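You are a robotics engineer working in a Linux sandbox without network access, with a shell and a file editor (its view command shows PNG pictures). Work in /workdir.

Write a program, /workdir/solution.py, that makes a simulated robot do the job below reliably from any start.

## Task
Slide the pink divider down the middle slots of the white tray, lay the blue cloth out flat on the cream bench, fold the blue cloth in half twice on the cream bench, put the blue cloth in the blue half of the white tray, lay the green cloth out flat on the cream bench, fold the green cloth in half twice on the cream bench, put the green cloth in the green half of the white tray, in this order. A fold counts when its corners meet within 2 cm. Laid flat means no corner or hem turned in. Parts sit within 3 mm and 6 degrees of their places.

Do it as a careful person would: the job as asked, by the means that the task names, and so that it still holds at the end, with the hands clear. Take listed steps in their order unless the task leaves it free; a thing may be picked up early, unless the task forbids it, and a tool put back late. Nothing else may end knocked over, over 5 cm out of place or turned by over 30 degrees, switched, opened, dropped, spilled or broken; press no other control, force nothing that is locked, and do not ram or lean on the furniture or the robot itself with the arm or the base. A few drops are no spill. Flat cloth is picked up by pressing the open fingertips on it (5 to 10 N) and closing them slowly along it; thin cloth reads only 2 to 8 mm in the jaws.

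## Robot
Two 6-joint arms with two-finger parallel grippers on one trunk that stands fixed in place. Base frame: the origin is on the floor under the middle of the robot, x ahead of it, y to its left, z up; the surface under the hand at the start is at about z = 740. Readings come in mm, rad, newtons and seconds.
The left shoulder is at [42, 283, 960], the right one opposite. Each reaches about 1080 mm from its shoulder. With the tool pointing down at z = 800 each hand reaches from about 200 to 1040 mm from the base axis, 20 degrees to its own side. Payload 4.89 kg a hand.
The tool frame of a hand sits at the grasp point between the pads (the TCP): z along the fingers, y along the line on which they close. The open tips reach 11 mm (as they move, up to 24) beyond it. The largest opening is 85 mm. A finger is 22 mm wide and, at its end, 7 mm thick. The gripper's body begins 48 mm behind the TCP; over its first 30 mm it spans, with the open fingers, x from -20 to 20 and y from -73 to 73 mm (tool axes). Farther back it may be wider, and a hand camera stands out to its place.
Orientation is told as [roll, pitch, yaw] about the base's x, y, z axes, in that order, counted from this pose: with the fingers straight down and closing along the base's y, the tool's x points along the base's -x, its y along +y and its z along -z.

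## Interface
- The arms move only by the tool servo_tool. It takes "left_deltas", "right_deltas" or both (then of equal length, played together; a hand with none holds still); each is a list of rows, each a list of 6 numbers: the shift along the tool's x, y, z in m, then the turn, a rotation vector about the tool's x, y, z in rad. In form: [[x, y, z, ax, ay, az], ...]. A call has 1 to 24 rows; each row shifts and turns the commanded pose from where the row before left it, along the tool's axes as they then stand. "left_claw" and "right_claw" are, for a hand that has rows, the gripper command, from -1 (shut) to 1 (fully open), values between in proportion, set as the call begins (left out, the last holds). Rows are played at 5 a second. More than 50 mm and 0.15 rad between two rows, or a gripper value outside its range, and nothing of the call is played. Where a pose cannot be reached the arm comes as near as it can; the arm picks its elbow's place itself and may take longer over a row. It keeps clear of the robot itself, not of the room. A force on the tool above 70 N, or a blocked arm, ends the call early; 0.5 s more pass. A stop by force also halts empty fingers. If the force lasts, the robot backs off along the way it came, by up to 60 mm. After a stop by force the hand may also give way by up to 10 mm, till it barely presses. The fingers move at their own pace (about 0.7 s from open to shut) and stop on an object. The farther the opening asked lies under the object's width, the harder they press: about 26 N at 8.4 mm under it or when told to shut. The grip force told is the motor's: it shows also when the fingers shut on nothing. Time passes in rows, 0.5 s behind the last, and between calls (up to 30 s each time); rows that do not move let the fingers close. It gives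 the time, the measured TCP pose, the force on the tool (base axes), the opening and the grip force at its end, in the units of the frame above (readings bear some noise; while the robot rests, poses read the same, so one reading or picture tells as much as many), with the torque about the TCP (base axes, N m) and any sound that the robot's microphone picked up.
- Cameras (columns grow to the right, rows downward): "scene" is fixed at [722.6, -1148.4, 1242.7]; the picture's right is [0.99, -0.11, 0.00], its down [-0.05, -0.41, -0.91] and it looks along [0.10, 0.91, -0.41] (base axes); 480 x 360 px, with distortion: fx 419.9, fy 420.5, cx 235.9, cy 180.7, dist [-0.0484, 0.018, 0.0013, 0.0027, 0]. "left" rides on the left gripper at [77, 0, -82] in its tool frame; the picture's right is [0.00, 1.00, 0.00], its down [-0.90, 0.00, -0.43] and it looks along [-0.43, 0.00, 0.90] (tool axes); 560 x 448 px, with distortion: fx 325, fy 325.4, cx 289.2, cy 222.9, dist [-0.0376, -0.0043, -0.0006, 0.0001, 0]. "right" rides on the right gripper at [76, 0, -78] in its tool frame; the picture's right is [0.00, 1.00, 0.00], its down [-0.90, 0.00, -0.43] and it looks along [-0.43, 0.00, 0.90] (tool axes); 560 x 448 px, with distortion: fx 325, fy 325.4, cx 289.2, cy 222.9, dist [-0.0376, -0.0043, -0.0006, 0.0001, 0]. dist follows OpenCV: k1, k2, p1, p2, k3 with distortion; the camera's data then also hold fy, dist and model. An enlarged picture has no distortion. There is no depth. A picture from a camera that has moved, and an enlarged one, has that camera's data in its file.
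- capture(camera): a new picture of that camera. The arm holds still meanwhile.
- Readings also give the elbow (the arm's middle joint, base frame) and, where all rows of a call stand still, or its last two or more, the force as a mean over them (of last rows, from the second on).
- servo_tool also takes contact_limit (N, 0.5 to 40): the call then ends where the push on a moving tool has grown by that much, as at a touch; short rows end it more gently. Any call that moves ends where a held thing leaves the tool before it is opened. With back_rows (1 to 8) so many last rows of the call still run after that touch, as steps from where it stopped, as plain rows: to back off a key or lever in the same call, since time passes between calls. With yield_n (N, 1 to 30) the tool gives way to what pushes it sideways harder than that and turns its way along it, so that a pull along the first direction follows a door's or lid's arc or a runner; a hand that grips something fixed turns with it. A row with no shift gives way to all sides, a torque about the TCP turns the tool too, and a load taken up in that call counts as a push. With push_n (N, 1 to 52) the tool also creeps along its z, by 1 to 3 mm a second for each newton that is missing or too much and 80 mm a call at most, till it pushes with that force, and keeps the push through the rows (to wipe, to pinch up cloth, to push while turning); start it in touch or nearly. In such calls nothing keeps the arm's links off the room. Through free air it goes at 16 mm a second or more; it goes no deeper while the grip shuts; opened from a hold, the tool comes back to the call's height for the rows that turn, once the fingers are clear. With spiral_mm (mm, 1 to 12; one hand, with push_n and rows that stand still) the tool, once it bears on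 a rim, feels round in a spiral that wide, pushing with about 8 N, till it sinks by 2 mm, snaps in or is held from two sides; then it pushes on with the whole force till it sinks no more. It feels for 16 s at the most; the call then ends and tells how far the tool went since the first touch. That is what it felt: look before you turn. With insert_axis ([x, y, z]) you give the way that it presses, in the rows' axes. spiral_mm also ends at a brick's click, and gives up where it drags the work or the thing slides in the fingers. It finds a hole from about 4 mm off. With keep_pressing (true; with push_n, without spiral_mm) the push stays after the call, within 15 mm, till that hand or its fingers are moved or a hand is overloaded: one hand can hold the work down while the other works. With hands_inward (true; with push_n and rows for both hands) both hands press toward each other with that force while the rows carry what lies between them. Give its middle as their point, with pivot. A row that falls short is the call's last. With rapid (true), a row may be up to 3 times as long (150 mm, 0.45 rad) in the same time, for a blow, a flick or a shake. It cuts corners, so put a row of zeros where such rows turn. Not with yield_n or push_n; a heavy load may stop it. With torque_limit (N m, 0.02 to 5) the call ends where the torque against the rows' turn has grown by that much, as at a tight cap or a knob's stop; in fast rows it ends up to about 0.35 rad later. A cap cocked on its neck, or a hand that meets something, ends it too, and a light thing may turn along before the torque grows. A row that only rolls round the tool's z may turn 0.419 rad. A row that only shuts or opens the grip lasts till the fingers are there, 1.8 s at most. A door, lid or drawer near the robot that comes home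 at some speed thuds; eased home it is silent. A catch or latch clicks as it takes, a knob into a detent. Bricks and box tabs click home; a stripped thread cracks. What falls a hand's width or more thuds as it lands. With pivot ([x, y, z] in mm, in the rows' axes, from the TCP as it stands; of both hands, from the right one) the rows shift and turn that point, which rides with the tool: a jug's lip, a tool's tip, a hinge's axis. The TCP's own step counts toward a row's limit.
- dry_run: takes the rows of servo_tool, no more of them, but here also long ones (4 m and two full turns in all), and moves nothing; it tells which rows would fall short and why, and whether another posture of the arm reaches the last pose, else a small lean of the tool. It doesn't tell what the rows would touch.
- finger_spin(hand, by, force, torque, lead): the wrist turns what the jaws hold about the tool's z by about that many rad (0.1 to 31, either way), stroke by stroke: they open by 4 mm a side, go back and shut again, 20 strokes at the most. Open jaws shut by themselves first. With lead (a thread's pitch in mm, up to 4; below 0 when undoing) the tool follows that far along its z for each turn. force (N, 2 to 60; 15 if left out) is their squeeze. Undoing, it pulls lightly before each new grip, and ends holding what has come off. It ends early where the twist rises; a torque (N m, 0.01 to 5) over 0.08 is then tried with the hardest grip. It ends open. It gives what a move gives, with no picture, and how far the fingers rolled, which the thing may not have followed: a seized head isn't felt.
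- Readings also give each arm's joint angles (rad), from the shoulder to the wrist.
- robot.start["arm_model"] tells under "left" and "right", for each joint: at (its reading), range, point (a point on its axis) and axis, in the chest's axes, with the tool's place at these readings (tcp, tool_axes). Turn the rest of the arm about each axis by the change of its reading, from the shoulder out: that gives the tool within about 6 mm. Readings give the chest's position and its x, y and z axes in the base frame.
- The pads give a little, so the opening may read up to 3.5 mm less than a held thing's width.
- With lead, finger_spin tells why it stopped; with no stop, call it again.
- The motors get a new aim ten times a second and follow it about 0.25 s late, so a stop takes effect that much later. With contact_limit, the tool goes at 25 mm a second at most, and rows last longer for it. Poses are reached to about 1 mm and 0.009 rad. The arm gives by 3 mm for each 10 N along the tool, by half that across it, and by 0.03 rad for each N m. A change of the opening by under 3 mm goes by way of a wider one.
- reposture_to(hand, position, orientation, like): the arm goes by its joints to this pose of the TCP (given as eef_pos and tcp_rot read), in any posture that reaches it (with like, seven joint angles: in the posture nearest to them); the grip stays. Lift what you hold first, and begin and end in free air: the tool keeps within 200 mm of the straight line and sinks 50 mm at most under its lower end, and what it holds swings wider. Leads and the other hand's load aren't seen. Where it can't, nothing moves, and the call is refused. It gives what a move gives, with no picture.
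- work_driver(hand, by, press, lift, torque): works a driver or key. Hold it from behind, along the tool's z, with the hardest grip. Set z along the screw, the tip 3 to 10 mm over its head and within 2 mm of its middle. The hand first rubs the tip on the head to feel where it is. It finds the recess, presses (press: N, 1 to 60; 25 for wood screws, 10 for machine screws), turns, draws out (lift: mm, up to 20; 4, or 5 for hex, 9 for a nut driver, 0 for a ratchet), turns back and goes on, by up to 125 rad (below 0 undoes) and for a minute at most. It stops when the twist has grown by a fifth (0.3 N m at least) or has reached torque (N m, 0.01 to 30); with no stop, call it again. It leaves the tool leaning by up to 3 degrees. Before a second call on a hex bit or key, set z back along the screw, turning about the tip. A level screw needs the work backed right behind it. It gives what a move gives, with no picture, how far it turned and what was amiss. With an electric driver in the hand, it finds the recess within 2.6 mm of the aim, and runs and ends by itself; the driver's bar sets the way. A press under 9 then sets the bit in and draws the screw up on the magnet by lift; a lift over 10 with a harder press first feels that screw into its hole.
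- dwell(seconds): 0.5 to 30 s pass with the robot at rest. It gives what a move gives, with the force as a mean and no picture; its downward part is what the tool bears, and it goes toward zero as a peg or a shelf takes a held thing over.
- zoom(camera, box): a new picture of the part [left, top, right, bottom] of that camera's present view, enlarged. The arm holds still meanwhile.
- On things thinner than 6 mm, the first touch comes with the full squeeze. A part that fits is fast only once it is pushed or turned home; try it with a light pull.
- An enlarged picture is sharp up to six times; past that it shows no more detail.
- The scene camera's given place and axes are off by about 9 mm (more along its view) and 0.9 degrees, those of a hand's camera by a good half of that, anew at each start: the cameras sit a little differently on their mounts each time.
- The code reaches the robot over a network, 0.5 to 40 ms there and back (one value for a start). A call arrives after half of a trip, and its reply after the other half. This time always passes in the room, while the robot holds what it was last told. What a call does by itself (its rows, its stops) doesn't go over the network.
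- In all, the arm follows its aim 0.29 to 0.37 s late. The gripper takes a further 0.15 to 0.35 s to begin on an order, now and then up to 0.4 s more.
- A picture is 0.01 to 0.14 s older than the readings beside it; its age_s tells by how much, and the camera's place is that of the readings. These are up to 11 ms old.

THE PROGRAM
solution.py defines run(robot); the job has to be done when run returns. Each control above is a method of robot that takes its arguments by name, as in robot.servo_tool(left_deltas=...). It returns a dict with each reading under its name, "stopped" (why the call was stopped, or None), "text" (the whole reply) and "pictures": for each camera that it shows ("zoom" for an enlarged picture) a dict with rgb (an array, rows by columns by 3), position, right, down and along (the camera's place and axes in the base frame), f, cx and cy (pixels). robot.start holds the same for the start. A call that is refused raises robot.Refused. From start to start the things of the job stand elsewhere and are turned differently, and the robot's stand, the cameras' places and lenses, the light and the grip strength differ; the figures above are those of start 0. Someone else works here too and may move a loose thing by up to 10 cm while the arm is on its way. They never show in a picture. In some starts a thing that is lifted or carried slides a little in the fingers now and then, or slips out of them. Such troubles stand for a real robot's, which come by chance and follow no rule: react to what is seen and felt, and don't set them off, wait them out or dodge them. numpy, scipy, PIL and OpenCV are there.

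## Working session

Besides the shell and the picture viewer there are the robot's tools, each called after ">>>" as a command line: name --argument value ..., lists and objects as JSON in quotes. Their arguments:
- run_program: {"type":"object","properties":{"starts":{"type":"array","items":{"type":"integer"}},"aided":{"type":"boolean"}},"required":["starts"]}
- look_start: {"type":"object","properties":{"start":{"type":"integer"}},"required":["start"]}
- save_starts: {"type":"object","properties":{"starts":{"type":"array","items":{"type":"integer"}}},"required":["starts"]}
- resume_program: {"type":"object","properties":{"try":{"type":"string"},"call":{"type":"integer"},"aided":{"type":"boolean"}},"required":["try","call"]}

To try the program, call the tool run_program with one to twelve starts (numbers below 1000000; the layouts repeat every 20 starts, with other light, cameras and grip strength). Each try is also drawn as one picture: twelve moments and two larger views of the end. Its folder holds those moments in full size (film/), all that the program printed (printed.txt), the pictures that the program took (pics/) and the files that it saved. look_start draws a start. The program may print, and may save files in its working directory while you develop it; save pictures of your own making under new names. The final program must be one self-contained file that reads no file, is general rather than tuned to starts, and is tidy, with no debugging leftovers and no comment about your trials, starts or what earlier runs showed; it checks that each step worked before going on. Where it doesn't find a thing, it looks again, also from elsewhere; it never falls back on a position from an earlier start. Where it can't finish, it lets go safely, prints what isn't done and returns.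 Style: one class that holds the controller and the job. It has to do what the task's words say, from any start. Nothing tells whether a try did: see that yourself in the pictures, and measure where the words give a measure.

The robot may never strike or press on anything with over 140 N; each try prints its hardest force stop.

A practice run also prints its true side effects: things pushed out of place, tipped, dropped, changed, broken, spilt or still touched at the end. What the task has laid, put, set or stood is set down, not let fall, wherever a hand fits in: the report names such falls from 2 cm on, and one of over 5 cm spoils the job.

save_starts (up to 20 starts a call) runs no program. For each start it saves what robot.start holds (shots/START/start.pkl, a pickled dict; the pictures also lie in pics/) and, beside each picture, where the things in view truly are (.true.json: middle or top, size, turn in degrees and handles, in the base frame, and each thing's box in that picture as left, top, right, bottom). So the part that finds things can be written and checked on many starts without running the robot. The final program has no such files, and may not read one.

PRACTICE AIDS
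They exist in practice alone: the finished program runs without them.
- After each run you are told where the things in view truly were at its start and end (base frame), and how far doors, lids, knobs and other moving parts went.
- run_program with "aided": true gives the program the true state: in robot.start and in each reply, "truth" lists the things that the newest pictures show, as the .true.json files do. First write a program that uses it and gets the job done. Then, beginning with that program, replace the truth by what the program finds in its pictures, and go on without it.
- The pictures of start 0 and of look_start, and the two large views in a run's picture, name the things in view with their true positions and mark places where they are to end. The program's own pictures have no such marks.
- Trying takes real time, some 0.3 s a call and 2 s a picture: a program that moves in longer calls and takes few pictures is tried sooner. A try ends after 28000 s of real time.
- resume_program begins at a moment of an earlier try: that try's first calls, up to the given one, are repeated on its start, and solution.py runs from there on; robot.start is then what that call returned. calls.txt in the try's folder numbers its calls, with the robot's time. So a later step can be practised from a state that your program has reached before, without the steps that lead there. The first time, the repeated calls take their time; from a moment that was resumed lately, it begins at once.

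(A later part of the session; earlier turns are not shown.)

```bash
cd /workdir && sed -n 850,1279p solution.py
```

```text
        self.alone({hand: (point - 40 * tool[:, 2], tool)}, jaws={hand: 64})
        self.move({hand: (point, tool)}, contact_limit=5)
        self.set_jaws({hand: 0}, rest=1)
        if abs(self.opening(hand) - 2 * DIVIDER_HALF[2]) < 5 and self.rise([hand], 70, speed=60):
            self.held[hand] = "divider"
            if not slants:
                self.hand_over(hand, offset)
                return
            if self.travel({hand: (self.work_spot("divider", 110, 110) + 50 * UP, tool)}, speed=150, ease=True):
                self.rise([hand], -55, contact_limit=4)
        self.let_go([hand], 66, 20)

    def hand_over(self, giver, offset):
        """Pass the long edge of the divider, held across its width, to the other hand, and stand it on the bench."""
        taker, spot = OTHER[giver], self.work_spot("divider", 110, 110) + 110 * UP
        given, tool = (leaned(attitude(), way(90 * SIDE[hand]), 45) for hand in (giver, taker))
        point = spot + tool @ [offset / 5, 0, -3]
        meeting = {giver: (spot + given @ [-offset, 0, 6], given), taker: (point - 70 * tool[:, 2], tool)}
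        if self.travel(meeting, jaws={taker: 36}, speed=150, ease=True):
            self.move({taker: (point - 30 * tool[:, 2], tool)})
            self.move({taker: (point, tool)}, contact_limit=6)
            self.set_jaws({taker: 0}, rest=1)
            self.held[taker] = "divider"
        self.let_go([giver], 66, 90)
        if taker in self.held:
            self.stand_divider(taker, (tool.T @ (spot - point), FINGERS_DOWN))

    def in_slots(self, centre, axes):
        seat, seat_axes = self.slot()
        miss = (centre + DIVIDER_HALF[2] * (axes[:, 2] - UP) - seat) @ seat_axes
        askew = wrap(heading(axes[:, 0]) - heading(seat_axes[:, 0]), 180)
        return (np.abs(miss) < [9, 3.5, 26]).all() and abs(askew) < 2

    def press_home(self):
        """Push the divider down its slots with the fingertips, and feel how high it stands."""
        hand, (seat, axes) = self.tray_hand(), self.slot()
        tool = attitude(wrap(self.tray[3], 180))
        for run, force in ((0, 8), (60, 15), (-60, 15), (0, 25)):
            top = seat + axes @ [run, 0, DIVIDER_HALF[2]]
            self.travel({hand: (top + 30 * UP, tool)}, jaws={hand: 6})
            self.move({hand: (top - 6 * UP, tool)}, speed=12, contact_limit=force)
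            height = self.tip(hand)[2] - top[2]
            self.rise([hand], 30)
            if run == 0 and abs(height) < 3:
                return
        raise RuntimeError("the divider sticks in its slots")

    def bring_divider(self, hand, hold, turn):
        """Carry the divider to its slots, checking on the way that it has not slid in the fingers."""
        for aside in (0, 0, 1.5, -1.5, 3, -3):
            hold = self.check_hold(hand, hold, turn)
            if hold is None or self.slide_in(hand, hold, turn, aside):
                self.let_go([hand])
                return
        self.stand_divider(hand, hold)

    def insert_divider(self):
        """Look where the divider is and take it a step further, until it is seen and felt to be home."""
        near = None
        for _ in range(30):
            near, axes = self.find_divider(near)
            self.things.setdefault("stand", rectangle(near, heading(axes[:, 0]), DIVIDER_HALF[::2]))
            if self.in_slots(near, axes):
                self.press_home()
                return
            if axes[2, 2] < 0.95:
                self.lift_lying_divider(near, axes)
                near = self.work_spot("divider", 110, 110)
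            elif taken := self.take_divider(near, axes):
                self.bring_divider(*taken)
                near = self.tip(taken[0])
                self.find_tray(self.tray_hand())
        raise RuntimeError("the divider would not go into its slots")

    # Laying a cloth out flat

    def pressing(self, grips, gap, height=0.0):
        """The poses that hold the fingers, this far open, this high above the bench at these grips."""
        return {hand: (self.at(point, touching(axes, gap) + height), axes) for hand, (point, axes) in grips.items()}

    def press(self, grips, gap, force, **options):
        self.move(self.pressing(grips, gap, 14), jaws=dict.fromkeys(grips, gap), speed=120)
        self.move(self.pressing(grips, gap), contact_limit=force)
        self.set_jaws(dict.fromkeys(grips, gap), rest=2, push_n=force, **options)

    def carry(self, stages, **options):
        """Pass through these stages, checking before and after that the fingers hold the cloth."""
        if min(map(self.opening, stages[0])) < CLOTH_IN_JAWS:
            raise RuntimeError("the cloth is not in the fingers")
        if not self.play(stages, **options) or min(map(self.opening, stages[0])) < CLOTH_IN_JAWS:
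            raise RuntimeError("the cloth slipped from the fingers")

    def hoisted(self, hand, point, height, axes):
        """The pose this high above the point, or as much nearer to the arm's own side as it has to be."""
        points = np.linspace(self.at(point, height), self.at([580, 300 * SIDE[hand]], height), 40)
        return next((p for p in points if self.arm(hand, (p, axes))[0] > 20), points[-1]), axes

    def shake_out(self, colour, point):
        """Pinch the cloth here, let it hang, and draw it out along the bench. Gives the way to its trailing corner."""
        tool = attitude(wrap(self.tray[3], 180))
        hand = max(HANDS, key=lambda h: (self.reaches(h, (point, tool)), SIDE[h] * point[1]))
        self.alone(self.pressing({hand: (point, tool)}, PINCH_GAP, 70), jaws={hand: PINCH_GAP})
        self.press({hand: (point, tool)}, PINCH_GAP, PINCH_FORCE)
        self.set_jaws({hand: 4.5}, rest=3, push_n=PINCH_FORCE)
        self.set_jaws({hand: 0}, rest=3)
        self.held[hand] = colour
        onward, middle = way(90 * SIDE[hand]), self.work_spot(colour, 125, 270)
        self.carry([{hand: self.hoisted(hand, point, height, tool)} for height in (100, 395)], ease=True)
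        self.carry([{hand: self.hoisted(hand, middle - 200 * onward, 395, tool)}], ease=True, rest=2)
        self.carry([{hand: self.hoisted(hand, middle + run * onward, height, tool)}
                    for run, height in ((-150, 310), (90, 60), (140, 15))], speed=180)
        self.let_go([hand])
        self.things[colour] = rectangle(middle, 0, HEM / 2)
        return -onward

    def inside(self, ring, inset):
        """A chart of where fingertips can press on the cloth, this far within its outline."""
        chart = (depths(footprint(ring) & self.top) > inset) & (depths(footprint(self.tray_ring()) == 0) > 50)
        if not chart.any():
            raise RuntimeError("too little of the cloth lies free on the bench")
        return chart

    def unfold(self, colour):
        """Hang the cloth up by any end, and then by the corner that this brings out."""
        toward = way(self.dice.uniform(0, 360))
        for _ in range(2):
            points = self.cells(self.inside(self.find_cloth(colour)[1], 18))
            toward = self.shake_out(colour, points[np.argmax(points @ toward)])

    def pin(self, ring, outward):
        """The point and gap at which the fingertips press on the cloth as far as can be from its outward side."""
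        chart = self.inside(ring, 12)
        points, across = self.cells(chart), np.cross(UP, outward)
        choices = []
        for gap in (0, 30, 60):
            finger = (gap / 2 + 3) * across
            on_cloth = read(chart, points + finger + 0.5) & read(chart, points - finger + 0.5)
            merit = 0.6 * gap - points @ outward - 0.006 * ((points - points.mean(0)) @ across) ** 2 - 1e3 * ~on_cloth
            choices.append((merit.max(), gap, merit.argmax()))
        _, gap, best = max(choices)
        return points[best], gap

    def sliding(self, point, yaw, pivot, path):
        """The hand and its poses that press at this point and take the cloth's pivot through these places and turns."""
        marks = [np.r_[pivot, 0]] + [np.r_[place, turn] for place, turn in path]
        steps = np.vstack([np.linspace(a, b, 1 + int(abs(b[3] - a[3]) // 10), endpoint=False)
                           for a, b in zip(marks, marks[1:])] + marks[-1:])
        choices = []
        for hand, flip in product(HANDS, (0, 180)):
            poses = [(step[:3] + spin(UP, step[3]) @ (point - pivot), attitude(yaw + flip + step[3])) for step in steps]
            margins, rolls = np.array([self.arm(hand, pose)[:2] for pose in poses]).T
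            choices.append((min(margins.min() - 10, 165 - np.abs(np.unwrap(rolls, period=360)).max()), hand, poses))
        spare, hand, poses = max(choices, key=lambda choice: choice[0])
        if spare < 0:
            raise RuntimeError("the cloth cannot be slid there")
        return hand, poses

    def slide(self, colour, gap, hand, poses):
        """Press the fingertips on the cloth and take it through these poses, unless it has been moved meanwhile."""
        self.alone(self.pressing({hand: poses[0]}, gap, 105), jaws={hand: gap}, rest=1)
        if not self.unmoved(colour, hand):
            return False
        self.press({hand: poses[0]}, gap, SLIDE_FORCE)
        sunk = self.tip(hand)[2] - self.bench
        path = [(self.at(point, sunk), axes) for point, axes in poses[1:]]
        self.move({hand: path}, speed=SLIDE_SPEED, rest=5, push_n=SLIDE_FORCE)
        return True

    def draw_in(self, hand, start, end):
        """Draw the hanging cloth onto the bench step by step. If it catches on the edge, let it out again."""
        for _ in range(80):
            force, here = np.array(self.state[hand + "_ft_force"]), self.at(self.tip(hand))
            left = norm(end - here)
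            if left < 5:
                return
            caught = -force @ self.inward > 1.7 + 0.25 * force[2]
            step = start - here if caught else min(left, 24) * unit(end - here)
            self.move({hand: (self.tip(hand) + step, None)}, speed=65, push_n=SLIDE_FORCE)

    def detour(self, colour, start, end):
        """The point to pass between these two so that the cloth keeps farthest from the other things."""
        def crowding(via):
            shifts = np.vstack([np.linspace(start, via, 12), np.linspace(via, end, 12)]) - start
            return (np.maximum(60 - read(room, self.things[colour][::10] + shifts[:, None]), 0) ** 2).sum()

        room = depths(self.obstacles(colour) == 0)
        step = ((end - start) @ self.inward) * self.inward
        return min([(start + end) / 2, start + step, end - step], key=crowding)

    def drape(self, colour, ring, outward):
        """Pin one side of the cloth, slide the rest over the edge so that its folds drop open, and draw it back."""
        point, gap = self.pin(ring, outward)
        middle, spot = (ring.min(0) + ring.max(0)) / 2, self.work_spot(colour, 190, 190)
        turn = wrap(heading(-self.inward) - heading(outward))
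        pinned = spot + spin(UP, turn) @ (point - middle)
        depth = (pinned - self.edge) @ self.inward
        room = depths(self.obstacles(colour) == 0)
        bar = pinned + np.outer(np.linspace(-HEM, HEM, 15) / 2, np.cross(UP, self.inward))
        back = next((d for d in range(240, 310, 5) if read(room, bar + (d + 35 - depth) * self.inward).min() < 5), 310)
        path = [(self.detour(colour, middle, spot), 0), (spot, 0)]
        path += [(spot + (d - depth) * self.inward, turn) for d in (depth, DRAPE_MARGIN, back)]
        hand, poses = self.sliding(point, heading(outward), middle, path)
        if self.slide(colour, gap, hand, poses[:-1]):
            self.draw_in(hand, poses[-2][0], poses[-1][0])
            self.rise([hand], 70)
            self.things[colour] = ring - ring.mean(0) + pinned + (back - depth - 0.45 * HEM) * self.inward

    def flat_corners(self, ring):
        """The corners of the cloth if it lies open and flat."""
        corners, misfit = self.quad(ring)
        sides = norm(corners - np.roll(corners, 1, 0), axis=1)
        diagonals = norm(corners[:2] - corners[2:], axis=1)
        square = misfit < 11 and np.ptp(sides) < 15 and np.ptp(diagonals) < 15
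        return corners if square and area(ring) > 0.965 * HEM ** 2 else None

    def flatten(self, colour):
        """Hang one side of the cloth after another over the edge until it lies flat. Gives its corners."""
        sizes = []
        for _ in range(20):
            pic, ring = self.find_cloth(colour)
            flat = self.flat_corners(ring)
            if flat is not None:
                return flat
            sizes.append(area(ring) / HEM ** 2)
            hem = self.hem_direction(pic, ring)
            if len(sizes) == 1 or len(sizes) == 2 and hem @ self.inward > -0.8:
                self.drape(colour, ring, hem)
            elif len(sizes) > 9 or len(sizes) > 3 and sizes[-1] < min(0.62, sizes[-4] + 0.05):
                self.unfold(colour)
                sizes = []
            else:
                turn = cv2.minAreaRect(ring[:, :2].astype(np.float32))[2]
                self.drape(colour, ring, way(wrap(turn, 90, heading(self.inward) - 90)))
        raise RuntimeError(f"the {colour} cloth would not lie flat")

    # Folding a cloth and putting it away

    def sides(self, colour, outward, size, slack):
        """The outward and the opposite corners of the cloth, which must look smooth and this wide and deep."""
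        pic, ring = self.find_cloth(colour)
        corners, misfit = self.quad(ring, 0.42)
        near, far = facing(corners, outward)
        excess = norm([near[0] - near[1], far[0] - far[1], *(near - far)], axis=1) - np.repeat(size, 2)
        if misfit > slack or excess.max() > slack + 2 or excess.min() < -24:
            raise RuntimeError(f"the {colour} cloth does not lie neatly")
        if not smooth(self.plan_view(pic), depths(footprint(ring)) > 23):
            raise RuntimeError(f"a layer of the {colour} cloth is turned back")
        return near, far

    def overhang(self, colour, near, far, reach):
        """Slide the cloth until the side between its near corners stands this far out over the bench's edge."""
        line = np.cross(UP, self.inward)
        lengths = norm(near - far, axis=1)
        size = norm(far[0] - far[1]), lengths.mean()
        spot = self.work_spot(colour, 125, 165)
        place = spot + ((self.edge - spot) @ self.inward + size[1] / 2 - reach) * self.inward
        for attempt in range(5):
            middle = (near + far).mean(0) / 2
            outward = unit((near - far).sum(0) + np.cross(UP, (near + far)[0] - (near + far)[1]))
            turn = wrap(heading(-self.inward) - heading(outward))
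            miss = np.abs((self.edge - near) @ self.inward - reach).max()
            if miss < 5 + 2 * attempt and abs(turn) < 4 and abs((place - middle) @ line) < 25:
                return near, far
            path = [(spot, turn), (place, turn)] if abs(turn) > 45 else [(place, turn)]
            hand, poses = self.sliding(middle, heading(outward) + 90 * (size[1] > 1.5 * size[0]), middle, path)
            if self.slide(colour, 80, hand, poses):
                self.rise([hand], 70)
                self.things[colour], outward = self.things[colour] - middle + place, -self.inward
            near, far = self.sides(colour, outward, size, 22)
            near = far + [length * unit(a - b) for length, a, b in zip(lengths, near, far)]
        raise RuntimeError(f"the {colour} cloth would not lie at the bench's edge")

    def scooping(self, grips, out, height, gap):
        """The poses that hold the tips of the lower fingers this far out from the bench's edge and above it."""
        poses = {}
        for hand, (point, axes) in grips.items():
            from_finger = axes @ [0, np.sign(axes[2, 1]) * gap / 2, shortening(gap)]
            poses[hand] = self.at(point, height) - out * self.inward + from_finger, axes
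        return poses

    def clamp(self, colour, grips):
        """Bring the lower fingers under the overhanging hem, raise it, and shut the jaws on it."""
        self.alone(self.scooping(grips, 22, 30, OPEN), jaws=dict.fromkeys(grips, OPEN), rest=1)
        if not self.unmoved(colour, next(iter(grips))):
            raise RuntimeError(f"the {colour} cloth has been moved")
        self.play([self.scooping(grips, 22, -42, OPEN)])
        for out, height, gap in ((2, -42, OPEN), *np.linspace((2, 0, OPEN), (-1, 7, 25), 5), (-7, 12, 0)):
            self.play([self.scooping(grips, out, height, gap)], speed=70, jaws=dict.fromkeys(grips, gap), rest=1)
        self.held.update(dict.fromkeys(grips, colour))
        if max(map(self.opening, grips)) > 8:
            raise RuntimeError(f"the {colour} cloth is bunched in the fingers")

    def fold(self, colour, near, far, width):
        """Clamp the near corners at the edge and lay them on the far ones. Gives the ends of crease and hems."""
        def tool(hand, lean):
            return leaned(leaned(attitude(heading(-SIDE[hand] * line)), SIDE[hand] * line, SPLAY), self.inward, lean)

        def stage(part, height, lean):
            points = starts + part * (ends - starts)
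            return {hand: (self.at(point, height), tool(hand, lean)) for hand, point in zip(HANDS, points)}

        line = np.cross(UP, self.inward)
        near, far = self.overhang(colour, near, far, FOLD_OVERHANG)
        rims = np.array([crossing((b, a - b), (self.edge, line)) for a, b in zip(near, far)])
        together = np.outer([1, -1], unit(far[1] - far[0]))
        inset = min(FOLD_INSET, *(norm(left - right) / 2 - 48 for left, right in (rims, far)))
        starts = rims + inset * together
        gripped = [(HEM - CREASE - norm(a - b)) * unit(a - b) for a, b in zip(rims, far)]
        ends = far + (inset - width / 90) * together + gripped
        self.clamp(colour, stage(0, 0, -SCOOP_TILT))
        self.carry([stage(0.2, 62, -25), stage(0.42, 108, -5), stage(0.55, 110, 5)], speed=100)
        self.carry([stage(0.8, 56, 30), stage(0.96, 20, FOLD_LEAN), stage(1, 14, FOLD_LEAN)], speed=100)
        self.let_go(HANDS, 20, 32)
        return self.sides(colour, -self.inward, (width + 2, HEM / 2 - 4), 10)

    def press_creases(self, colour, crease, hems):
        """Hold the four corners down and press along both creases, so that the folds keep. Gives what fold gives."""
        line, middle = np.cross(UP, self.inward), (crease + hems).mean(0) / 2
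        rim = np.vstack([hems, (hems[1] + crease[1]) / 2, np.linspace(crease[1], crease[0], 3)])
        corners, *points = middle + 0.86 * (rim - middle)
        hold = {"left": (corners - 10 * line, leaned(attitude(heading(-line)), line, 30))}
        self.alone(self.pressing(hold, 0, 75), jaws=dict.fromkeys(HANDS, 0))
        self.press(hold, 0, SLIDE_FORCE, keep_pressing=True)
        self.held["left"] = colour
        for point in points:
            grips = {"right": (point, attitude(heading(self.inward)))}
            if self.clearance(self.pressing(grips, 0)) > 12:
                self.travel(self.pressing(grips, 0, 75))
                self.press(grips, 0, CREASE_FORCE)
        self.travel({"right": self.parked("right")})
        self.rise(["left"], 60)
        del self.held["left"]
        return self.sides(colour, -self.inward, (HEM / 2 + 2, HEM / 2 - 2), 10)

    def stow(self, colour, near, far):
        """Take the folded cloth by its open end, close to its four corners, and lay it in its half of the tray."""
        def lifted(run, height, tilt):
            tool = leaned(attitude(heading(line)), self.inward, -tilt)
            return {hand: (self.at(point + run * self.inward, height), tool)}

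        def stage(short, height, lean):
            return {hand: (end - short * onward + height * UP, leaned(attitude(heading(onward) - 90), onward, lean))}

        hand, line = self.tray_hand(), np.cross(UP, self.inward)
        near, far = self.overhang(colour, near, far, STOW_OVERHANG)
        self.find_tray(hand)
        left, right = (crossing((b, a - b), (self.edge, line)) for a, b in zip(near, far))
        point, onward = right + STOW_INSET * line, way(wrap(self.tray[3] + 90, 180, 90))
        aside = ((point - (left + right) / 2) @ line) * np.cross(onward, UP)
        end = self.compartment(colour) + aside + (HEM / 4 - 2 - STOW_OVERHANG) * onward
        self.clamp(colour, lifted(0, 0, SCOOP_TILT))
        self.carry([lifted(10, 70, CARRY_LEAN), lifted(70, 170, CARRY_LEAN)], speed=100)
        self.carry([stage(95, 175, CARRY_LEAN)], speed=130, ease=True, rest=2)
        if self.coloured(hand, colour, rectangle(self.compartment(colour), self.tray[3], 80)) < 0.82:
            raise RuntimeError("the tray has been moved")
        descent = [(95, 130, CARRY_LEAN), (85, 108, CARRY_LEAN), (46, 55, CARRY_LEAN),
                   (11, 22, STOW_LEAN), (0, 15, STOW_LEAN)]
        self.carry([stage(*step) for step in descent], speed=80)
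        self.let_go([hand], 20, 32)
        del self.things[colour]

    def inspect(self, colour):
        """Look at the cloth's half of the tray. Gives a chart of the cloth and whether it lies smoothly within."""
        self.find_tray(self.tray_hand())
        view = self.plan_view(self.watch(self.tray_hand(), self.compartment(colour), 330), TRAY_FLOOR)
        mask, middle = colour_mask(view, colour), self.square(colour, 45) > 0
        covered = mask[middle].mean() > 0.985
        spilt = mask > self.square(colour, 103)
        return mask if covered else spilt, covered and smooth(view, middle) and not self.blobs(spilt, least=150)

    def retrieve(self, colour):
        """Take the cloth back to the bench if any of it lies in or on the tray."""
        mask = self.inspect(colour)[0]
        if (mask & footprint(self.tray_ring())).sum() > 500:
            depth = depths(mask & self.top) * (depths(self.tray_walls() == 0) > 42)
            if not depth.any():
                raise RuntimeError(f"the {colour} cloth is caught on the tray's wall")
            self.shake_out(colour, self.cells(depth == depth.max())[0])

    # The whole job

    def put_down(self):
        """Lower onto the bench whatever the hands still hold, and let go."""
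        for hand in sorted(self.held, key=self.opening):
            if len(self.held) == 1 and self.opening(hand) > CLOTH_IN_JAWS and self.tip(hand)[2] > self.bench + 40:
                upright = attitude(heading(-self.axes(hand)[:, 0]))
                self.alone({hand: (self.work_spot(self.held[hand]) + 75 * UP, upright)}, speed=120)
                self.rise([hand], -65, contact_limit=4)
            self.let_go([hand])

    def put_away(self, colour):
        """Flatten, fold and stow the cloth, starting over with it whenever a check fails."""
        for attempt in range(5):
            try:
                if attempt:
                    self.retrieve(colour)
                near, far = facing(self.flatten(colour), -self.inward)
                self.done.add(FLATTEN.format(colour))
                crease, hems = self.fold(colour, near, far, HEM)
                crease, hems = self.fold(colour, *np.stack([hems, crease], 1), HEM / 2)
                crease, hems = self.press_creases(colour, crease, hems)
                self.done.add(FOLD.format(colour))
                self.stow(colour, hems[::-1], crease[::-1])
                if not self.inspect(colour)[1]:
                    raise RuntimeError(f"the {colour} cloth does not lie neatly in the tray")
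                self.done.add(STOW.format(colour))
                return
            except RuntimeError as trouble:
                print(f"Starting over: {trouble}.")
                self.done -= {FLATTEN.format(colour), FOLD.format(colour)}
                self.put_down()
        raise RuntimeError(f"the {colour} cloth could not be put away")

    def run(self):
        try:
            self.calibrate()
            self.survey()
            self.insert_divider()
            self.done.add(DIVIDE)
            for colour in COLOURS:
                self.put_away(colour)
        except (RuntimeError, self.robot.Refused) as trouble:
            print(f"Stopped: {trouble}. Not done: {'; '.join(step for step in STEPS if step not in self.done)}.")
        with suppress(RuntimeError, self.robot.Refused):
            self.put_down()
            self.alone({})


def run(robot):
    Job(robot).run()
```

>>> run_program --starts '[312,313,314,315,316,317,318,319,320,321,323,324]' --aided false

```text
start 312: the program ran to its end; ended at 705 s after 423 calls; force stops 0; side effects: none; picture: runs/069_start312/film.png
truly, at the start (base frame, mm): pink divider middle [897.0, -123.0, 769.0], turned -71.0 degrees; blue cloth middle [591.0, 192.0, 758.0], its own corners [[541.0, 289.0, 742.0], [538.0, 195.0, 741.0], [585.0, 93.0, 741.0], [669.0, 233.0, 742.0]], 31% lying open; cream bench top [768.0, -76.0, 740.0], turned -90.0 degrees; blue half of the white tray top [582.0, -386.0, 743.0], turned -90.0 degrees; green cloth middle [808.0, 244.0, 755.0], its own corners [[793.0, 214.0, 745.0], [809.0, 119.0, 741.0], [855.0, 172.0, 741.0], [855.0, 356.0, 741.0]], 37% lying open; green half of the white tray top [774.0, -386.0, 743.0], turned -90.0 degrees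; white cloth tray middle [678.0, -386.0, 758.0], turned -90.0 degrees
truly, at the end (base frame, mm): pink divider middle [678.0, -384.0, 769.0], turned -90.0 degrees; blue cloth middle [577.0, -377.0, 747.0], its own corners [[514.0, -313.0, 747.0], [516.0, -309.0, 746.0], [515.0, -311.0, 745.0], [519.0, -311.0, 745.0]], 26% lying open; cream bench top [768.0, -76.0, 740.0], turned -90.0 degrees; blue half of the white tray top [582.0, -384.0, 743.0], turned -90.0 degrees; green cloth middle [770.0, -376.0, 748.0], its own corners [[712.0, -313.0, 745.0], [710.0, -312.0, 748.0], [708.0, -307.0, 746.0], [710.0, -312.0, 746.0]], 26% lying open; green half of the white tray top [774.0, -383.0, 743.0], turned -90.0 degrees; white cloth tray middle [678.0, -383.0, 758.0], turned -90.0 degrees; orange club t-shirt middle [671.0, 648.0, 785.0], its own corners (two of the hem, then the upper outer ends) [[630.0, 577.0, 742.0], [657.0, 615.0, 741.0], [790.0, 589.0, 745.0], [702.0, 582.0, 744.0]], the middle of its top edge [697.0, 645.0, 841.0], 14% lying open

start 313: the program ran to its end; ended at 810 s after 513 calls; force stops 0; side effects: none; picture: runs/069_start313/film.png
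truly, at the start (base frame, mm): pink divider middle [865.0, -55.0, 769.0], turned -103.0 degrees; blue cloth middle [591.0, 192.0, 758.0], its own corners [[541.0, 289.0, 742.0], [538.0, 195.0, 741.0], [585.0, 93.0, 741.0], [669.0, 233.0, 742.0]], 31% lying open; cream bench top [768.0, -76.0, 740.0], turned -90.0 degrees; blue half of the white tray top [582.0, -386.0, 743.0], turned -90.0 degrees; green cloth middle [808.0, 244.0, 755.0], its own corners [[793.0, 214.0, 745.0], [809.0, 119.0, 741.0], [855.0, 172.0, 741.0], [855.0, 356.0, 741.0]], 37% lying open; green half of the white tray top [774.0, -386.0, 743.0], turned -90.0 degrees; white cloth tray middle [678.0, -386.0, 758.0], turned -90.0 degrees; wooden stand middle [865.0, -55.0, 749.0], turned -103.0 degrees
truly, at the end (base frame, mm): pink divider middle [677.0, -386.0, 769.0], turned -90.0 degrees; blue cloth middle [575.0, -385.0, 747.0], its own corners [[512.0, -317.0, 745.0], [511.0, -319.0, 745.0], [510.0, -324.0, 747.0], [518.0, -320.0, 747.0]], 27% lying open; cream bench top [768.0, -76.0, 740.0], turned -90.0 degrees; blue half of the white tray top [581.0, -386.0, 743.0], turned -90.0 degrees; green cloth middle [770.0, -383.0, 746.0], its own corners [[706.0, -320.0, 745.0], [707.0, -319.0, 747.0], [709.0, -315.0, 749.0], [708.0, -322.0, 749.0]], 28% lying open; green half of the white tray top [773.0, -385.0, 743.0], turned -90.0 degrees; white cloth tray middle [677.0, -385.0, 758.0], turned -90.0 degrees; orange club t-shirt middle [671.0, 648.0, 785.0], its own corners (two of the hem, then the upper outer ends) [[630.0, 577.0, 742.0], [657.0, 615.0, 741.0], [790.0, 589.0, 745.0], [702.0, 582.0, 744.0]], the middle of its top edge [697.0, 645.0, 841.0], 14% lying open

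start 314: the program ran to its end; ended at 686 s after 436 calls; force stops 0; side effects: none; picture: runs/069_start314/film.png
truly, at the start (base frame, mm): pink divider middle [899.0, -42.0, 769.0], turned -65.0 degrees; blue cloth middle [591.0, 192.0, 758.0], its own corners [[541.0, 289.0, 742.0], [538.0, 195.0, 741.0], [585.0, 93.0, 741.0], [669.0, 233.0, 742.0]], 31% lying open; cream bench top [768.0, -76.0, 740.0], turned -90.0 degrees; blue half of the white tray top [582.0, -386.0, 743.0], turned -90.0 degrees; green cloth middle [808.0, 244.0, 755.0], its own corners [[793.0, 214.0, 745.0], [809.0, 119.0, 741.0], [855.0, 172.0, 741.0], [855.0, 356.0, 741.0]], 37% lying open; green half of the white tray top [774.0, -386.0, 743.0], turned -90.0 degrees; white cloth tray middle [678.0, -386.0, 758.0], turned -90.0 degrees
truly, at the end (base frame, mm): pink divider middle [678.0, -384.0, 769.0], turned -90.0 degrees; blue cloth middle [574.0, -380.0, 747.0], its own corners [[512.0, -311.0, 750.0], [518.0, -312.0, 746.0], [512.0, -312.0, 745.0], [515.0, -317.0, 750.0]], 26% lying open; cream bench top [768.0, -76.0, 740.0], turned -90.0 degrees; blue half of the white tray top [581.0, -385.0, 743.0], turned -90.0 degrees; green cloth middle [769.0, -379.0, 747.0], its own corners [[707.0, -313.0, 752.0], [707.0, -317.0, 746.0], [706.0, -316.0, 745.0], [709.0, -316.0, 752.0]], 26% lying open; green half of the white tray top [773.0, -384.0, 743.0], turned -90.0 degrees; white cloth tray middle [677.0, -385.0, 758.0], turned -90.0 degrees; orange club t-shirt middle [671.0, 648.0, 785.0], its own corners (two of the hem, then the upper outer ends) [[630.0, 577.0, 742.0], [657.0, 615.0, 741.0], [790.0, 589.0, 745.0], [702.0, 582.0, 744.0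]], the middle of its top edge [697.0, 645.0, 841.0], 14% lying open

start 315: the program ran to its end; ended at 1307 s after 815 calls; force stops 0; side effects: none; picture: runs/069_start315/film.png
truly, at the start (base frame, mm): pink divider middle [904.0, -150.0, 769.0], turned -108.0 degrees; blue cloth middle [591.0, 192.0, 758.0], its own corners [[541.0, 290.0, 742.0], [538.0, 196.0, 741.0], [584.0, 94.0, 741.0], [669.0, 233.0, 742.0]], 31% lying open; cream bench top [768.0, -76.0, 740.0], turned -90.0 degrees; blue half of the white tray top [582.0, -386.0, 743.0], turned -90.0 degrees; green cloth middle [808.0, 245.0, 755.0], its own corners [[793.0, 214.0, 745.0], [809.0, 119.0, 741.0], [855.0, 172.0, 741.0], [855.0, 357.0, 741.0]], 37% lying open; green half of the white tray top [774.0, -386.0, 743.0], turned -90.0 degrees; white cloth tray middle [678.0, -386.0, 758.0], turned -90.0 degrees; wooden stand middle [904.0, -150.0, 749.0], turned -108.0 degrees
truly, at the end (base frame, mm): pink divider middle [678.0, -385.0, 769.0], turned -90.0 degrees; blue cloth middle [576.0, -380.0, 748.0], its own corners [[509.0, -313.0, 746.0], [511.0, -323.0, 751.0], [511.0, -317.0, 747.0], [518.0, -315.0, 746.0]], 27% lying open; cream bench top [768.0, -76.0, 740.0], turned -90.0 degrees; blue half of the white tray top [582.0, -384.0, 743.0], turned -90.0 degrees; green cloth middle [772.0, -379.0, 748.0], its own corners [[712.0, -313.0, 745.0], [709.0, -314.0, 745.0], [701.0, -317.0, 747.0], [716.0, -317.0, 746.0]], 27% lying open; green half of the white tray top [774.0, -385.0, 743.0], turned -90.0 degrees; white cloth tray middle [678.0, -384.0, 758.0], turned -90.0 degrees; orange club t-shirt middle [671.0, 648.0, 785.0], its own corners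 (two of the hem, then the upper outer ends) [[630.0, 577.0, 742.0], [656.0, 616.0, 741.0], [789.0, 590.0, 745.0], [702.0, 583.0, 744.0]], the middle of its top edge [697.0, 646.0, 841.0], 14% lying open
Starting over: the green cloth does not lie neatly.

start 316: the program ran to its end; ended at 676 s after 431 calls; force stops 0; side effects: none; picture: runs/069_start316/film.png
truly, at the start (base frame, mm): pink divider middle [868.0, -56.0, 769.0], turned -105.0 degrees; blue cloth middle [591.0, 192.0, 758.0], its own corners [[541.0, 290.0, 742.0], [538.0, 196.0, 741.0], [584.0, 94.0, 741.0], [669.0, 233.0, 742.0]], 31% lying open; cream bench top [768.0, -76.0, 740.0], turned -90.0 degrees; blue half of the white tray top [582.0, -386.0, 743.0], turned -90.0 degrees; green cloth middle [808.0, 245.0, 755.0], its own corners [[793.0, 214.0, 745.0], [809.0, 119.0, 741.0], [855.0, 172.0, 741.0], [855.0, 357.0, 741.0]], 37% lying open; green half of the white tray top [774.0, -386.0, 743.0], turned -90.0 degrees; white cloth tray middle [678.0, -386.0, 758.0], turned -90.0 degrees; orange club t-shirt middle [671.0, 648.0, 785.0], its own corners (two of the hem, then the upper outer ends) [[630.0, 577.0, 742.0], [656.0, 616.0, 741.0], [789.0, 590.0, 745.0], [702.0, 583.0, 744.0]], the middle of its top edge [697.0, 646.0, 841.0], 14% lying open
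truly, at the end (base frame, mm): pink divider middle [677.0, -385.0, 769.0], turned -90.0 degrees; blue cloth middle [571.0, -379.0, 749.0], its own corners [[511.0, -317.0, 745.0], [511.0, -322.0, 745.0], [513.0, -316.0, 746.0], [514.0, -316.0, 746.0]], 25% lying open; cream bench top [768.0, -76.0, 740.0], turned -90.0 degrees; blue half of the white tray top [582.0, -385.0, 743.0], turned -90.0 degrees; green cloth middle [769.0, -381.0, 746.0], its own corners [[709.0, -310.0, 745.0], [708.0, -316.0, 745.0], [704.0, -318.0, 749.0], [711.0, -312.0, 746.0]], 26% lying open; green half of the white tray top [774.0, -384.0, 743.0], turned -90.0 degrees; white cloth tray middle [678.0, -384.0, 758.0], turned -90.0 degrees; orange club t-shirt middle [671.0, 648.0, 785.0], its own corners (two of the hem, then the upper outer ends) [[630.0, 577.0, 742.0], [656.0, 616.0, 741.0], [789.0, 590.0, 745.0], [702.0, 583.0, 744.0]], the middle of its top edge [697.0, 646.0, 841.0], 14% lying open

start 317: the program ran to its end; ended at 613 s after 388 calls; force stops 0; side effects: none; picture: runs/069_start317/film.png
truly, at the start (base frame, mm): pink divider middle [871.0, -9.0, 769.0], turned -120.0 degrees; blue cloth middle [591.0, 192.0, 758.0], its own corners [[541.0, 289.0, 742.0], [538.0, 195.0, 741.0], [585.0, 93.0, 741.0], [669.0, 233.0, 742.0]], 31% lying open; cream bench top [768.0, -76.0, 740.0], turned -90.0 degrees; blue half of the white tray top [582.0, -386.0, 743.0], turned -90.0 degrees; green cloth middle [808.0, 244.0, 755.0], its own corners [[793.0, 214.0, 745.0], [809.0, 119.0, 741.0], [855.0, 172.0, 741.0], [855.0, 356.0, 741.0]], 37% lying open; green half of the white tray top [774.0, -386.0, 743.0], turned -90.0 degrees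; white cloth tray middle [678.0, -386.0, 758.0], turned -90.0 degrees; wooden stand middle [871.0, -9.0, 749.0], turned -120.0 degrees
truly, at the end (base frame, mm): pink divider middle [678.0, -386.0, 769.0], turned -90.0 degrees; blue cloth middle [573.0, -385.0, 746.0], its own corners [[507.0, -323.0, 747.0], [513.0, -316.0, 747.0], [512.0, -317.0, 746.0], [513.0, -321.0, 745.0]], 27% lying open; cream bench top [768.0, -76.0, 740.0], turned -90.0 degrees; blue half of the white tray top [582.0, -386.0, 743.0], turned -90.0 degrees; green cloth middle [769.0, -378.0, 747.0], its own corners [[705.0, -313.0, 745.0], [707.0, -317.0, 745.0], [703.0, -315.0, 750.0], [709.0, -312.0, 746.0]], 26% lying open; green half of the white tray top [774.0, -386.0, 743.0], turned -90.0 degrees; white cloth tray middle [678.0, -386.0, 758.0], turned -90.0 degrees; orange club t-shirt middle [671.0, 648.0, 785.0], its own corners (two of the hem, then the upper outer ends) [[630.0, 577.0, 742.0], [657.0, 615.0, 741.0], [790.0, 589.0, 745.0], [702.0, 582.0, 744.0]], the middle of its top edge [697.0, 645.0, 841.0], 14% lying open

start 318: the program ran to its end; ended at 698 s after 431 calls; force stops 0; side effects: none; picture: runs/069_start318/film.png
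truly, at the start (base frame, mm): pink divider middle [857.0, 9.0, 769.0], turned -75.0 degrees; blue cloth middle [591.0, 192.0, 758.0], its own corners [[541.0, 290.0, 742.0], [538.0, 196.0, 741.0], [584.0, 94.0, 741.0], [669.0, 233.0, 742.0]], 31% lying open; cream bench top [768.0, -76.0, 740.0], turned -90.0 degrees; blue half of the white tray top [582.0, -386.0, 743.0], turned -90.0 degrees; green cloth middle [808.0, 245.0, 755.0], its own corners [[793.0, 214.0, 745.0], [809.0, 119.0, 741.0], [855.0, 172.0, 741.0], [855.0, 357.0, 741.0]], 37% lying open; green half of the white tray top [774.0, -386.0, 743.0], turned -90.0 degrees; white cloth tray middle [678.0, -386.0, 758.0], turned -90.0 degrees
truly, at the end (base frame, mm): pink divider middle [678.0, -384.0, 769.0], turned -90.0 degrees; blue cloth middle [579.0, -381.0, 747.0], its own corners [[515.0, -315.0, 745.0], [520.0, -321.0, 765.0], [516.0, -312.0, 747.0], [519.0, -315.0, 746.0]], 27% lying open; cream bench top [768.0, -76.0, 740.0], turned -90.0 degrees; blue half of the white tray top [582.0, -385.0, 743.0], turned -90.0 degrees; green cloth middle [771.0, -382.0, 747.0], its own corners [[706.0, -314.0, 749.0], [707.0, -321.0, 745.0], [706.0, -321.0, 745.0], [710.0, -319.0, 749.0]], 27% lying open; green half of the white tray top [774.0, -385.0, 743.0], turned -90.0 degrees; white cloth tray middle [678.0, -385.0, 758.0], turned -90.0 degrees; orange club t-shirt middle [671.0, 648.0, 785.0], its own corners (two of the hem, then the upper outer ends) [[630.0, 577.0, 742.0], [656.0, 616.0, 741.0], [789.0, 590.0, 745.0], [702.0, 583.0, 744.0]], the middle of its top edge [697.0, 646.0, 841.0], 14% lying open

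start 319: the program ran to its end; ended at 741 s after 469 calls; force stops 0; side effects: none; picture: runs/069_start319/film.png
truly, at the start (base frame, mm): pink divider middle [870.0, -97.0, 769.0], turned -83.0 degrees; blue cloth middle [591.0, 192.0, 758.0], its own corners [[541.0, 289.0, 742.0], [538.0, 195.0, 741.0], [585.0, 93.0, 741.0], [669.0, 233.0, 742.0]], 31% lying open; cream bench top [768.0, -76.0, 740.0], turned -90.0 degrees; blue half of the white tray top [582.0, -386.0, 743.0], turned -90.0 degrees; green cloth middle [808.0, 244.0, 755.0], its own corners [[793.0, 214.0, 745.0], [809.0, 119.0, 741.0], [855.0, 172.0, 741.0], [855.0, 356.0, 741.0]], 37% lying open; green half of the white tray top [774.0, -386.0, 743.0], turned -90.0 degrees; white cloth tray middle [678.0, -386.0, 758.0], turned -90.0 degrees; wooden stand middle [870.0, -97.0, 749.0], turned -83.0 degrees
truly, at the end (base frame, mm): pink divider middle [678.0, -385.0, 769.0], turned -90.0 degrees; blue cloth middle [577.0, -381.0, 746.0], its own corners [[514.0, -315.0, 745.0], [512.0, -320.0, 745.0], [509.0, -319.0, 747.0], [511.0, -318.0, 746.0]], 26% lying open; cream bench top [768.0, -76.0, 740.0], turned -90.0 degrees; blue half of the white tray top [582.0, -384.0, 743.0], turned -90.0 degrees; green cloth middle [770.0, -382.0, 746.0], its own corners [[708.0, -319.0, 747.0], [711.0, -317.0, 745.0], [707.0, -313.0, 746.0], [711.0, -314.0, 747.0]], 26% lying open; green half of the white tray top [774.0, -385.0, 743.0], turned -90.0 degrees; white cloth tray middle [678.0, -385.0, 758.0], turned -90.0 degrees; orange club t-shirt middle [671.0, 648.0, 785.0], its own corners (two of the hem, then the upper outer ends) [[630.0, 577.0, 742.0], [657.0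, 615.0, 741.0], [790.0, 589.0, 745.0], [702.0, 582.0, 744.0]], the middle of its top edge [697.0, 645.0, 841.0], 14% lying open

start 320: the program ran to its end; ended at 1103 s after 716 calls; force stops 0; side effects: none; picture: runs/069_start320/film.png
truly, at the start (base frame, mm): pink divider middle [882.0, -98.0, 769.0], turned -117.0 degrees; blue cloth middle [591.0, 192.0, 758.0], its own corners [[541.0, 289.0, 742.0], [538.0, 195.0, 741.0], [585.0, 93.0, 741.0], [669.0, 233.0, 742.0]], 31% lying open; cream bench top [768.0, -76.0, 740.0], turned -90.0 degrees; blue half of the white tray top [582.0, -386.0, 743.0], turned -90.0 degrees; green cloth middle [808.0, 244.0, 755.0], its own corners [[793.0, 214.0, 745.0], [809.0, 119.0, 741.0], [855.0, 172.0, 741.0], [855.0, 356.0, 741.0]], 37% lying open; green half of the white tray top [774.0, -386.0, 743.0], turned -90.0 degrees; white cloth tray middle [678.0, -386.0, 758.0], turned -90.0 degrees
truly, at the end (base frame, mm): pink divider middle [678.0, -385.0, 769.0], turned -90.0 degrees; blue cloth middle [644.0, 2.0, 742.0], its own corners [[712.0, 136.0, 741.0], [703.0, -131.0, 741.0], [700.0, -135.0, 752.0], [710.0, 131.0, 742.0]], 51% lying open; cream bench top [768.0, -76.0, 740.0], turned -90.0 degrees; blue half of the white tray top [582.0, -385.0, 743.0], turned -90.0 degrees; green cloth middle [808.0, 244.0, 755.0], its own corners [[793.0, 214.0, 745.0], [809.0, 119.0, 741.0], [855.0, 172.0, 741.0], [855.0, 356.0, 741.0]], 37% lying open; green half of the white tray top [774.0, -385.0, 743.0], turned -90.0 degrees; white cloth tray middle [678.0, -385.0, 758.0], turned -90.0 degrees; orange club t-shirt middle [671.0, 648.0, 785.0], its own corners (two of the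 hem, then the upper outer ends) [[630.0, 577.0, 742.0], [657.0, 615.0, 741.0], [790.0, 589.0, 745.0], [702.0, 582.0, 744.0]], the middle of its top edge [697.0, 645.0, 841.0], 14% lying open
Starting over: the blue cloth does not lie neatly.
Starting over: the blue cloth does not lie neatly.
Starting over: the blue cloth does not lie neatly.
Starting over: the blue cloth does not lie neatly.
Starting over: the blue cloth does not lie neatly.
Stopped: the blue cloth could not be put away. Not done: lay the blue cloth out flat; fold the blue cloth twice; put the blue cloth in the tray; lay the green cloth out flat; fold the green cloth twice; put the green cloth in the tray.

start 321: the program ran to its end; ended at 680 s after 406 calls; force stops 0; side effects: none; picture: runs/069_start321/film.png
truly, at the start (base frame, mm): pink divider middle [885.0, -176.0, 769.0], turned -54.0 degrees; blue cloth middle [591.0, 192.0, 758.0], its own corners [[541.0, 289.0, 742.0], [538.0, 195.0, 741.0], [585.0, 93.0, 741.0], [669.0, 233.0, 742.0]], 31% lying open; cream bench top [768.0, -76.0, 740.0], turned -90.0 degrees; blue half of the white tray top [582.0, -386.0, 743.0], turned -90.0 degrees; green cloth middle [808.0, 244.0, 755.0], its own corners [[793.0, 214.0, 745.0], [809.0, 119.0, 741.0], [855.0, 172.0, 741.0], [855.0, 356.0, 741.0]], 37% lying open; green half of the white tray top [774.0, -386.0, 743.0], turned -90.0 degrees; white cloth tray middle [678.0, -386.0, 758.0], turned -90.0 degrees; orange club t-shirt middle [671.0, 648.0, 785.0], its own corners (two of the hem, then the upper outer ends) [[630.0, 577.0, 742.0], [657.0, 615.0, 741.0], [790.0, 589.0, 745.0], [702.0, 582.0, 744.0]], the middle of its top edge [697.0, 645.0, 841.0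], 14% lying open
truly, at the end (base frame, mm): pink divider middle [678.0, -386.0, 769.0], turned -90.0 degrees; blue cloth middle [575.0, -383.0, 746.0], its own corners [[511.0, -315.0, 746.0], [511.0, -318.0, 745.0], [510.0, -322.0, 747.0], [514.0, -318.0, 747.0]], 26% lying open; cream bench top [768.0, -76.0, 740.0], turned -90.0 degrees; blue half of the white tray top [582.0, -386.0, 743.0], turned -90.0 degrees; green cloth middle [770.0, -383.0, 747.0], its own corners [[707.0, -320.0, 745.0], [707.0, -322.0, 747.0], [703.0, -316.0, 745.0], [705.0, -322.0, 745.0]], 26% lying open; green half of the white tray top [774.0, -386.0, 743.0], turned -90.0 degrees; white cloth tray middle [678.0, -386.0, 758.0], turned -90.0 degrees; orange club t-shirt middle [671.0, 648.0, 785.0], its own corners (two of the hem, then the upper outer ends) [[630.0, 577.0, 742.0], [657.0, 615.0, 741.0], [790.0, 589.0, 745.0], [702.0, 582.0, 744.0]], the middle of its top edge [697.0, 645.0, 841.0], 14% lying open

start 323: the program ran to its end; ended at 735 s after 459 calls; force stops 0; side effects: none; picture: runs/069_start323/film.png
truly, at the start (base frame, mm): pink divider middle [910.0, -87.0, 769.0], turned -82.0 degrees; blue cloth middle [591.0, 192.0, 758.0], its own corners [[541.0, 289.0, 742.0], [538.0, 195.0, 741.0], [585.0, 93.0, 741.0], [669.0, 233.0, 742.0]], 31% lying open; cream bench top [768.0, -76.0, 740.0], turned -90.0 degrees; blue half of the white tray top [582.0, -386.0, 743.0], turned -90.0 degrees; green cloth middle [808.0, 244.0, 755.0], its own corners [[793.0, 214.0, 745.0], [809.0, 119.0, 741.0], [855.0, 172.0, 741.0], [855.0, 356.0, 741.0]], 37% lying open; green half of the white tray top [774.0, -386.0, 743.0], turned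 -90.0 degrees; white cloth tray middle [678.0, -386.0, 758.0], turned -90.0 degrees
truly, at the end (base frame, mm): pink divider middle [677.0, -385.0, 769.0], turned -90.0 degrees; blue cloth middle [576.0, -382.0, 746.0], its own corners [[511.0, -316.0, 746.0], [511.0, -318.0, 745.0], [510.0, -320.0, 747.0], [511.0, -318.0, 747.0]], 26% lying open; cream bench top [768.0, -76.0, 740.0], turned -90.0 degrees; blue half of the white tray top [581.0, -385.0, 743.0], turned -90.0 degrees; green cloth middle [770.0, -384.0, 747.0], its own corners [[704.0, -322.0, 745.0], [709.0, -325.0, 747.0], [706.0, -317.0, 746.0], [705.0, -320.0, 745.0]], 26% lying open; green half of the white tray top [773.0, -385.0, 743.0], turned -90.0 degrees; white cloth tray middle [677.0, -385.0, 758.0], turned -90.0 degrees; orange club t-shirt middle [671.0, 648.0, 785.0], its own corners (two of the hem, then the upper outer ends) [[630.0, 577.0, 742.0], [657.0, 615.0, 741.0], [790.0, 589.0, 745.0], [702.0, 582.0, 744.0]], the middle of its top edge [697.0, 645.0, 841.0], 14% lying open

start 324: the program ran to its end; ended at 693 s after 435 calls; force stops 0; side effects: none; picture: runs/069_start324/film.png
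truly, at the start (base frame, mm): pink divider middle [907.0, -119.0, 769.0], turned -115.0 degrees; blue cloth middle [591.0, 192.0, 758.0], its own corners [[541.0, 289.0, 742.0], [538.0, 195.0, 741.0], [585.0, 93.0, 741.0], [669.0, 233.0, 742.0]], 31% lying open; cream bench top [768.0, -76.0, 740.0], turned -90.0 degrees; blue half of the white tray top [582.0, -386.0, 743.0], turned -90.0 degrees; green cloth middle [808.0, 244.0, 755.0], its own corners [[793.0, 214.0, 745.0], [809.0, 119.0, 741.0], [855.0, 172.0, 741.0], [855.0, 356.0, 741.0]], 37% lying open; green half of the white tray top [774.0, -386.0, 743.0], turned -90.0 degrees; white cloth tray middle [678.0, -386.0, 758.0], turned -90.0 degrees; wooden stand middle [907.0, -119.0, 749.0], turned -115.0 degrees
truly, at the end (base frame, mm): pink divider middle [677.0, -385.0, 769.0], turned -90.0 degrees; blue cloth middle [577.0, -383.0, 749.0], its own corners [[515.0, -315.0, 748.0], [516.0, -315.0, 747.0], [517.0, -314.0, 745.0], [517.0, -321.0, 749.0]], 24% lying open; cream bench top [768.0, -76.0, 740.0], turned -90.0 degrees; blue half of the white tray top [581.0, -386.0, 743.0], turned -90.0 degrees; green cloth middle [769.0, -379.0, 747.0], its own corners [[705.0, -310.0, 748.0], [707.0, -317.0, 746.0], [708.0, -318.0, 745.0], [705.0, -316.0, 749.0]], 26% lying open; green half of the white tray top [773.0, -385.0, 743.0], turned -90.0 degrees; white cloth tray middle [677.0, -385.0, 758.0], turned -90.0 degrees; orange club t-shirt middle [671.0, 648.0, 785.0], its own corners (two of the hem, then the upper outer ends) [[630.0, 577.0, 742.0], [657.0, 615.0, 741.0], [790.0, 589.0, 745.0], [702.0, 582.0, 744.0]], the middle of its top edge [697.0, 645.0, 841.0], 14% lying open
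```

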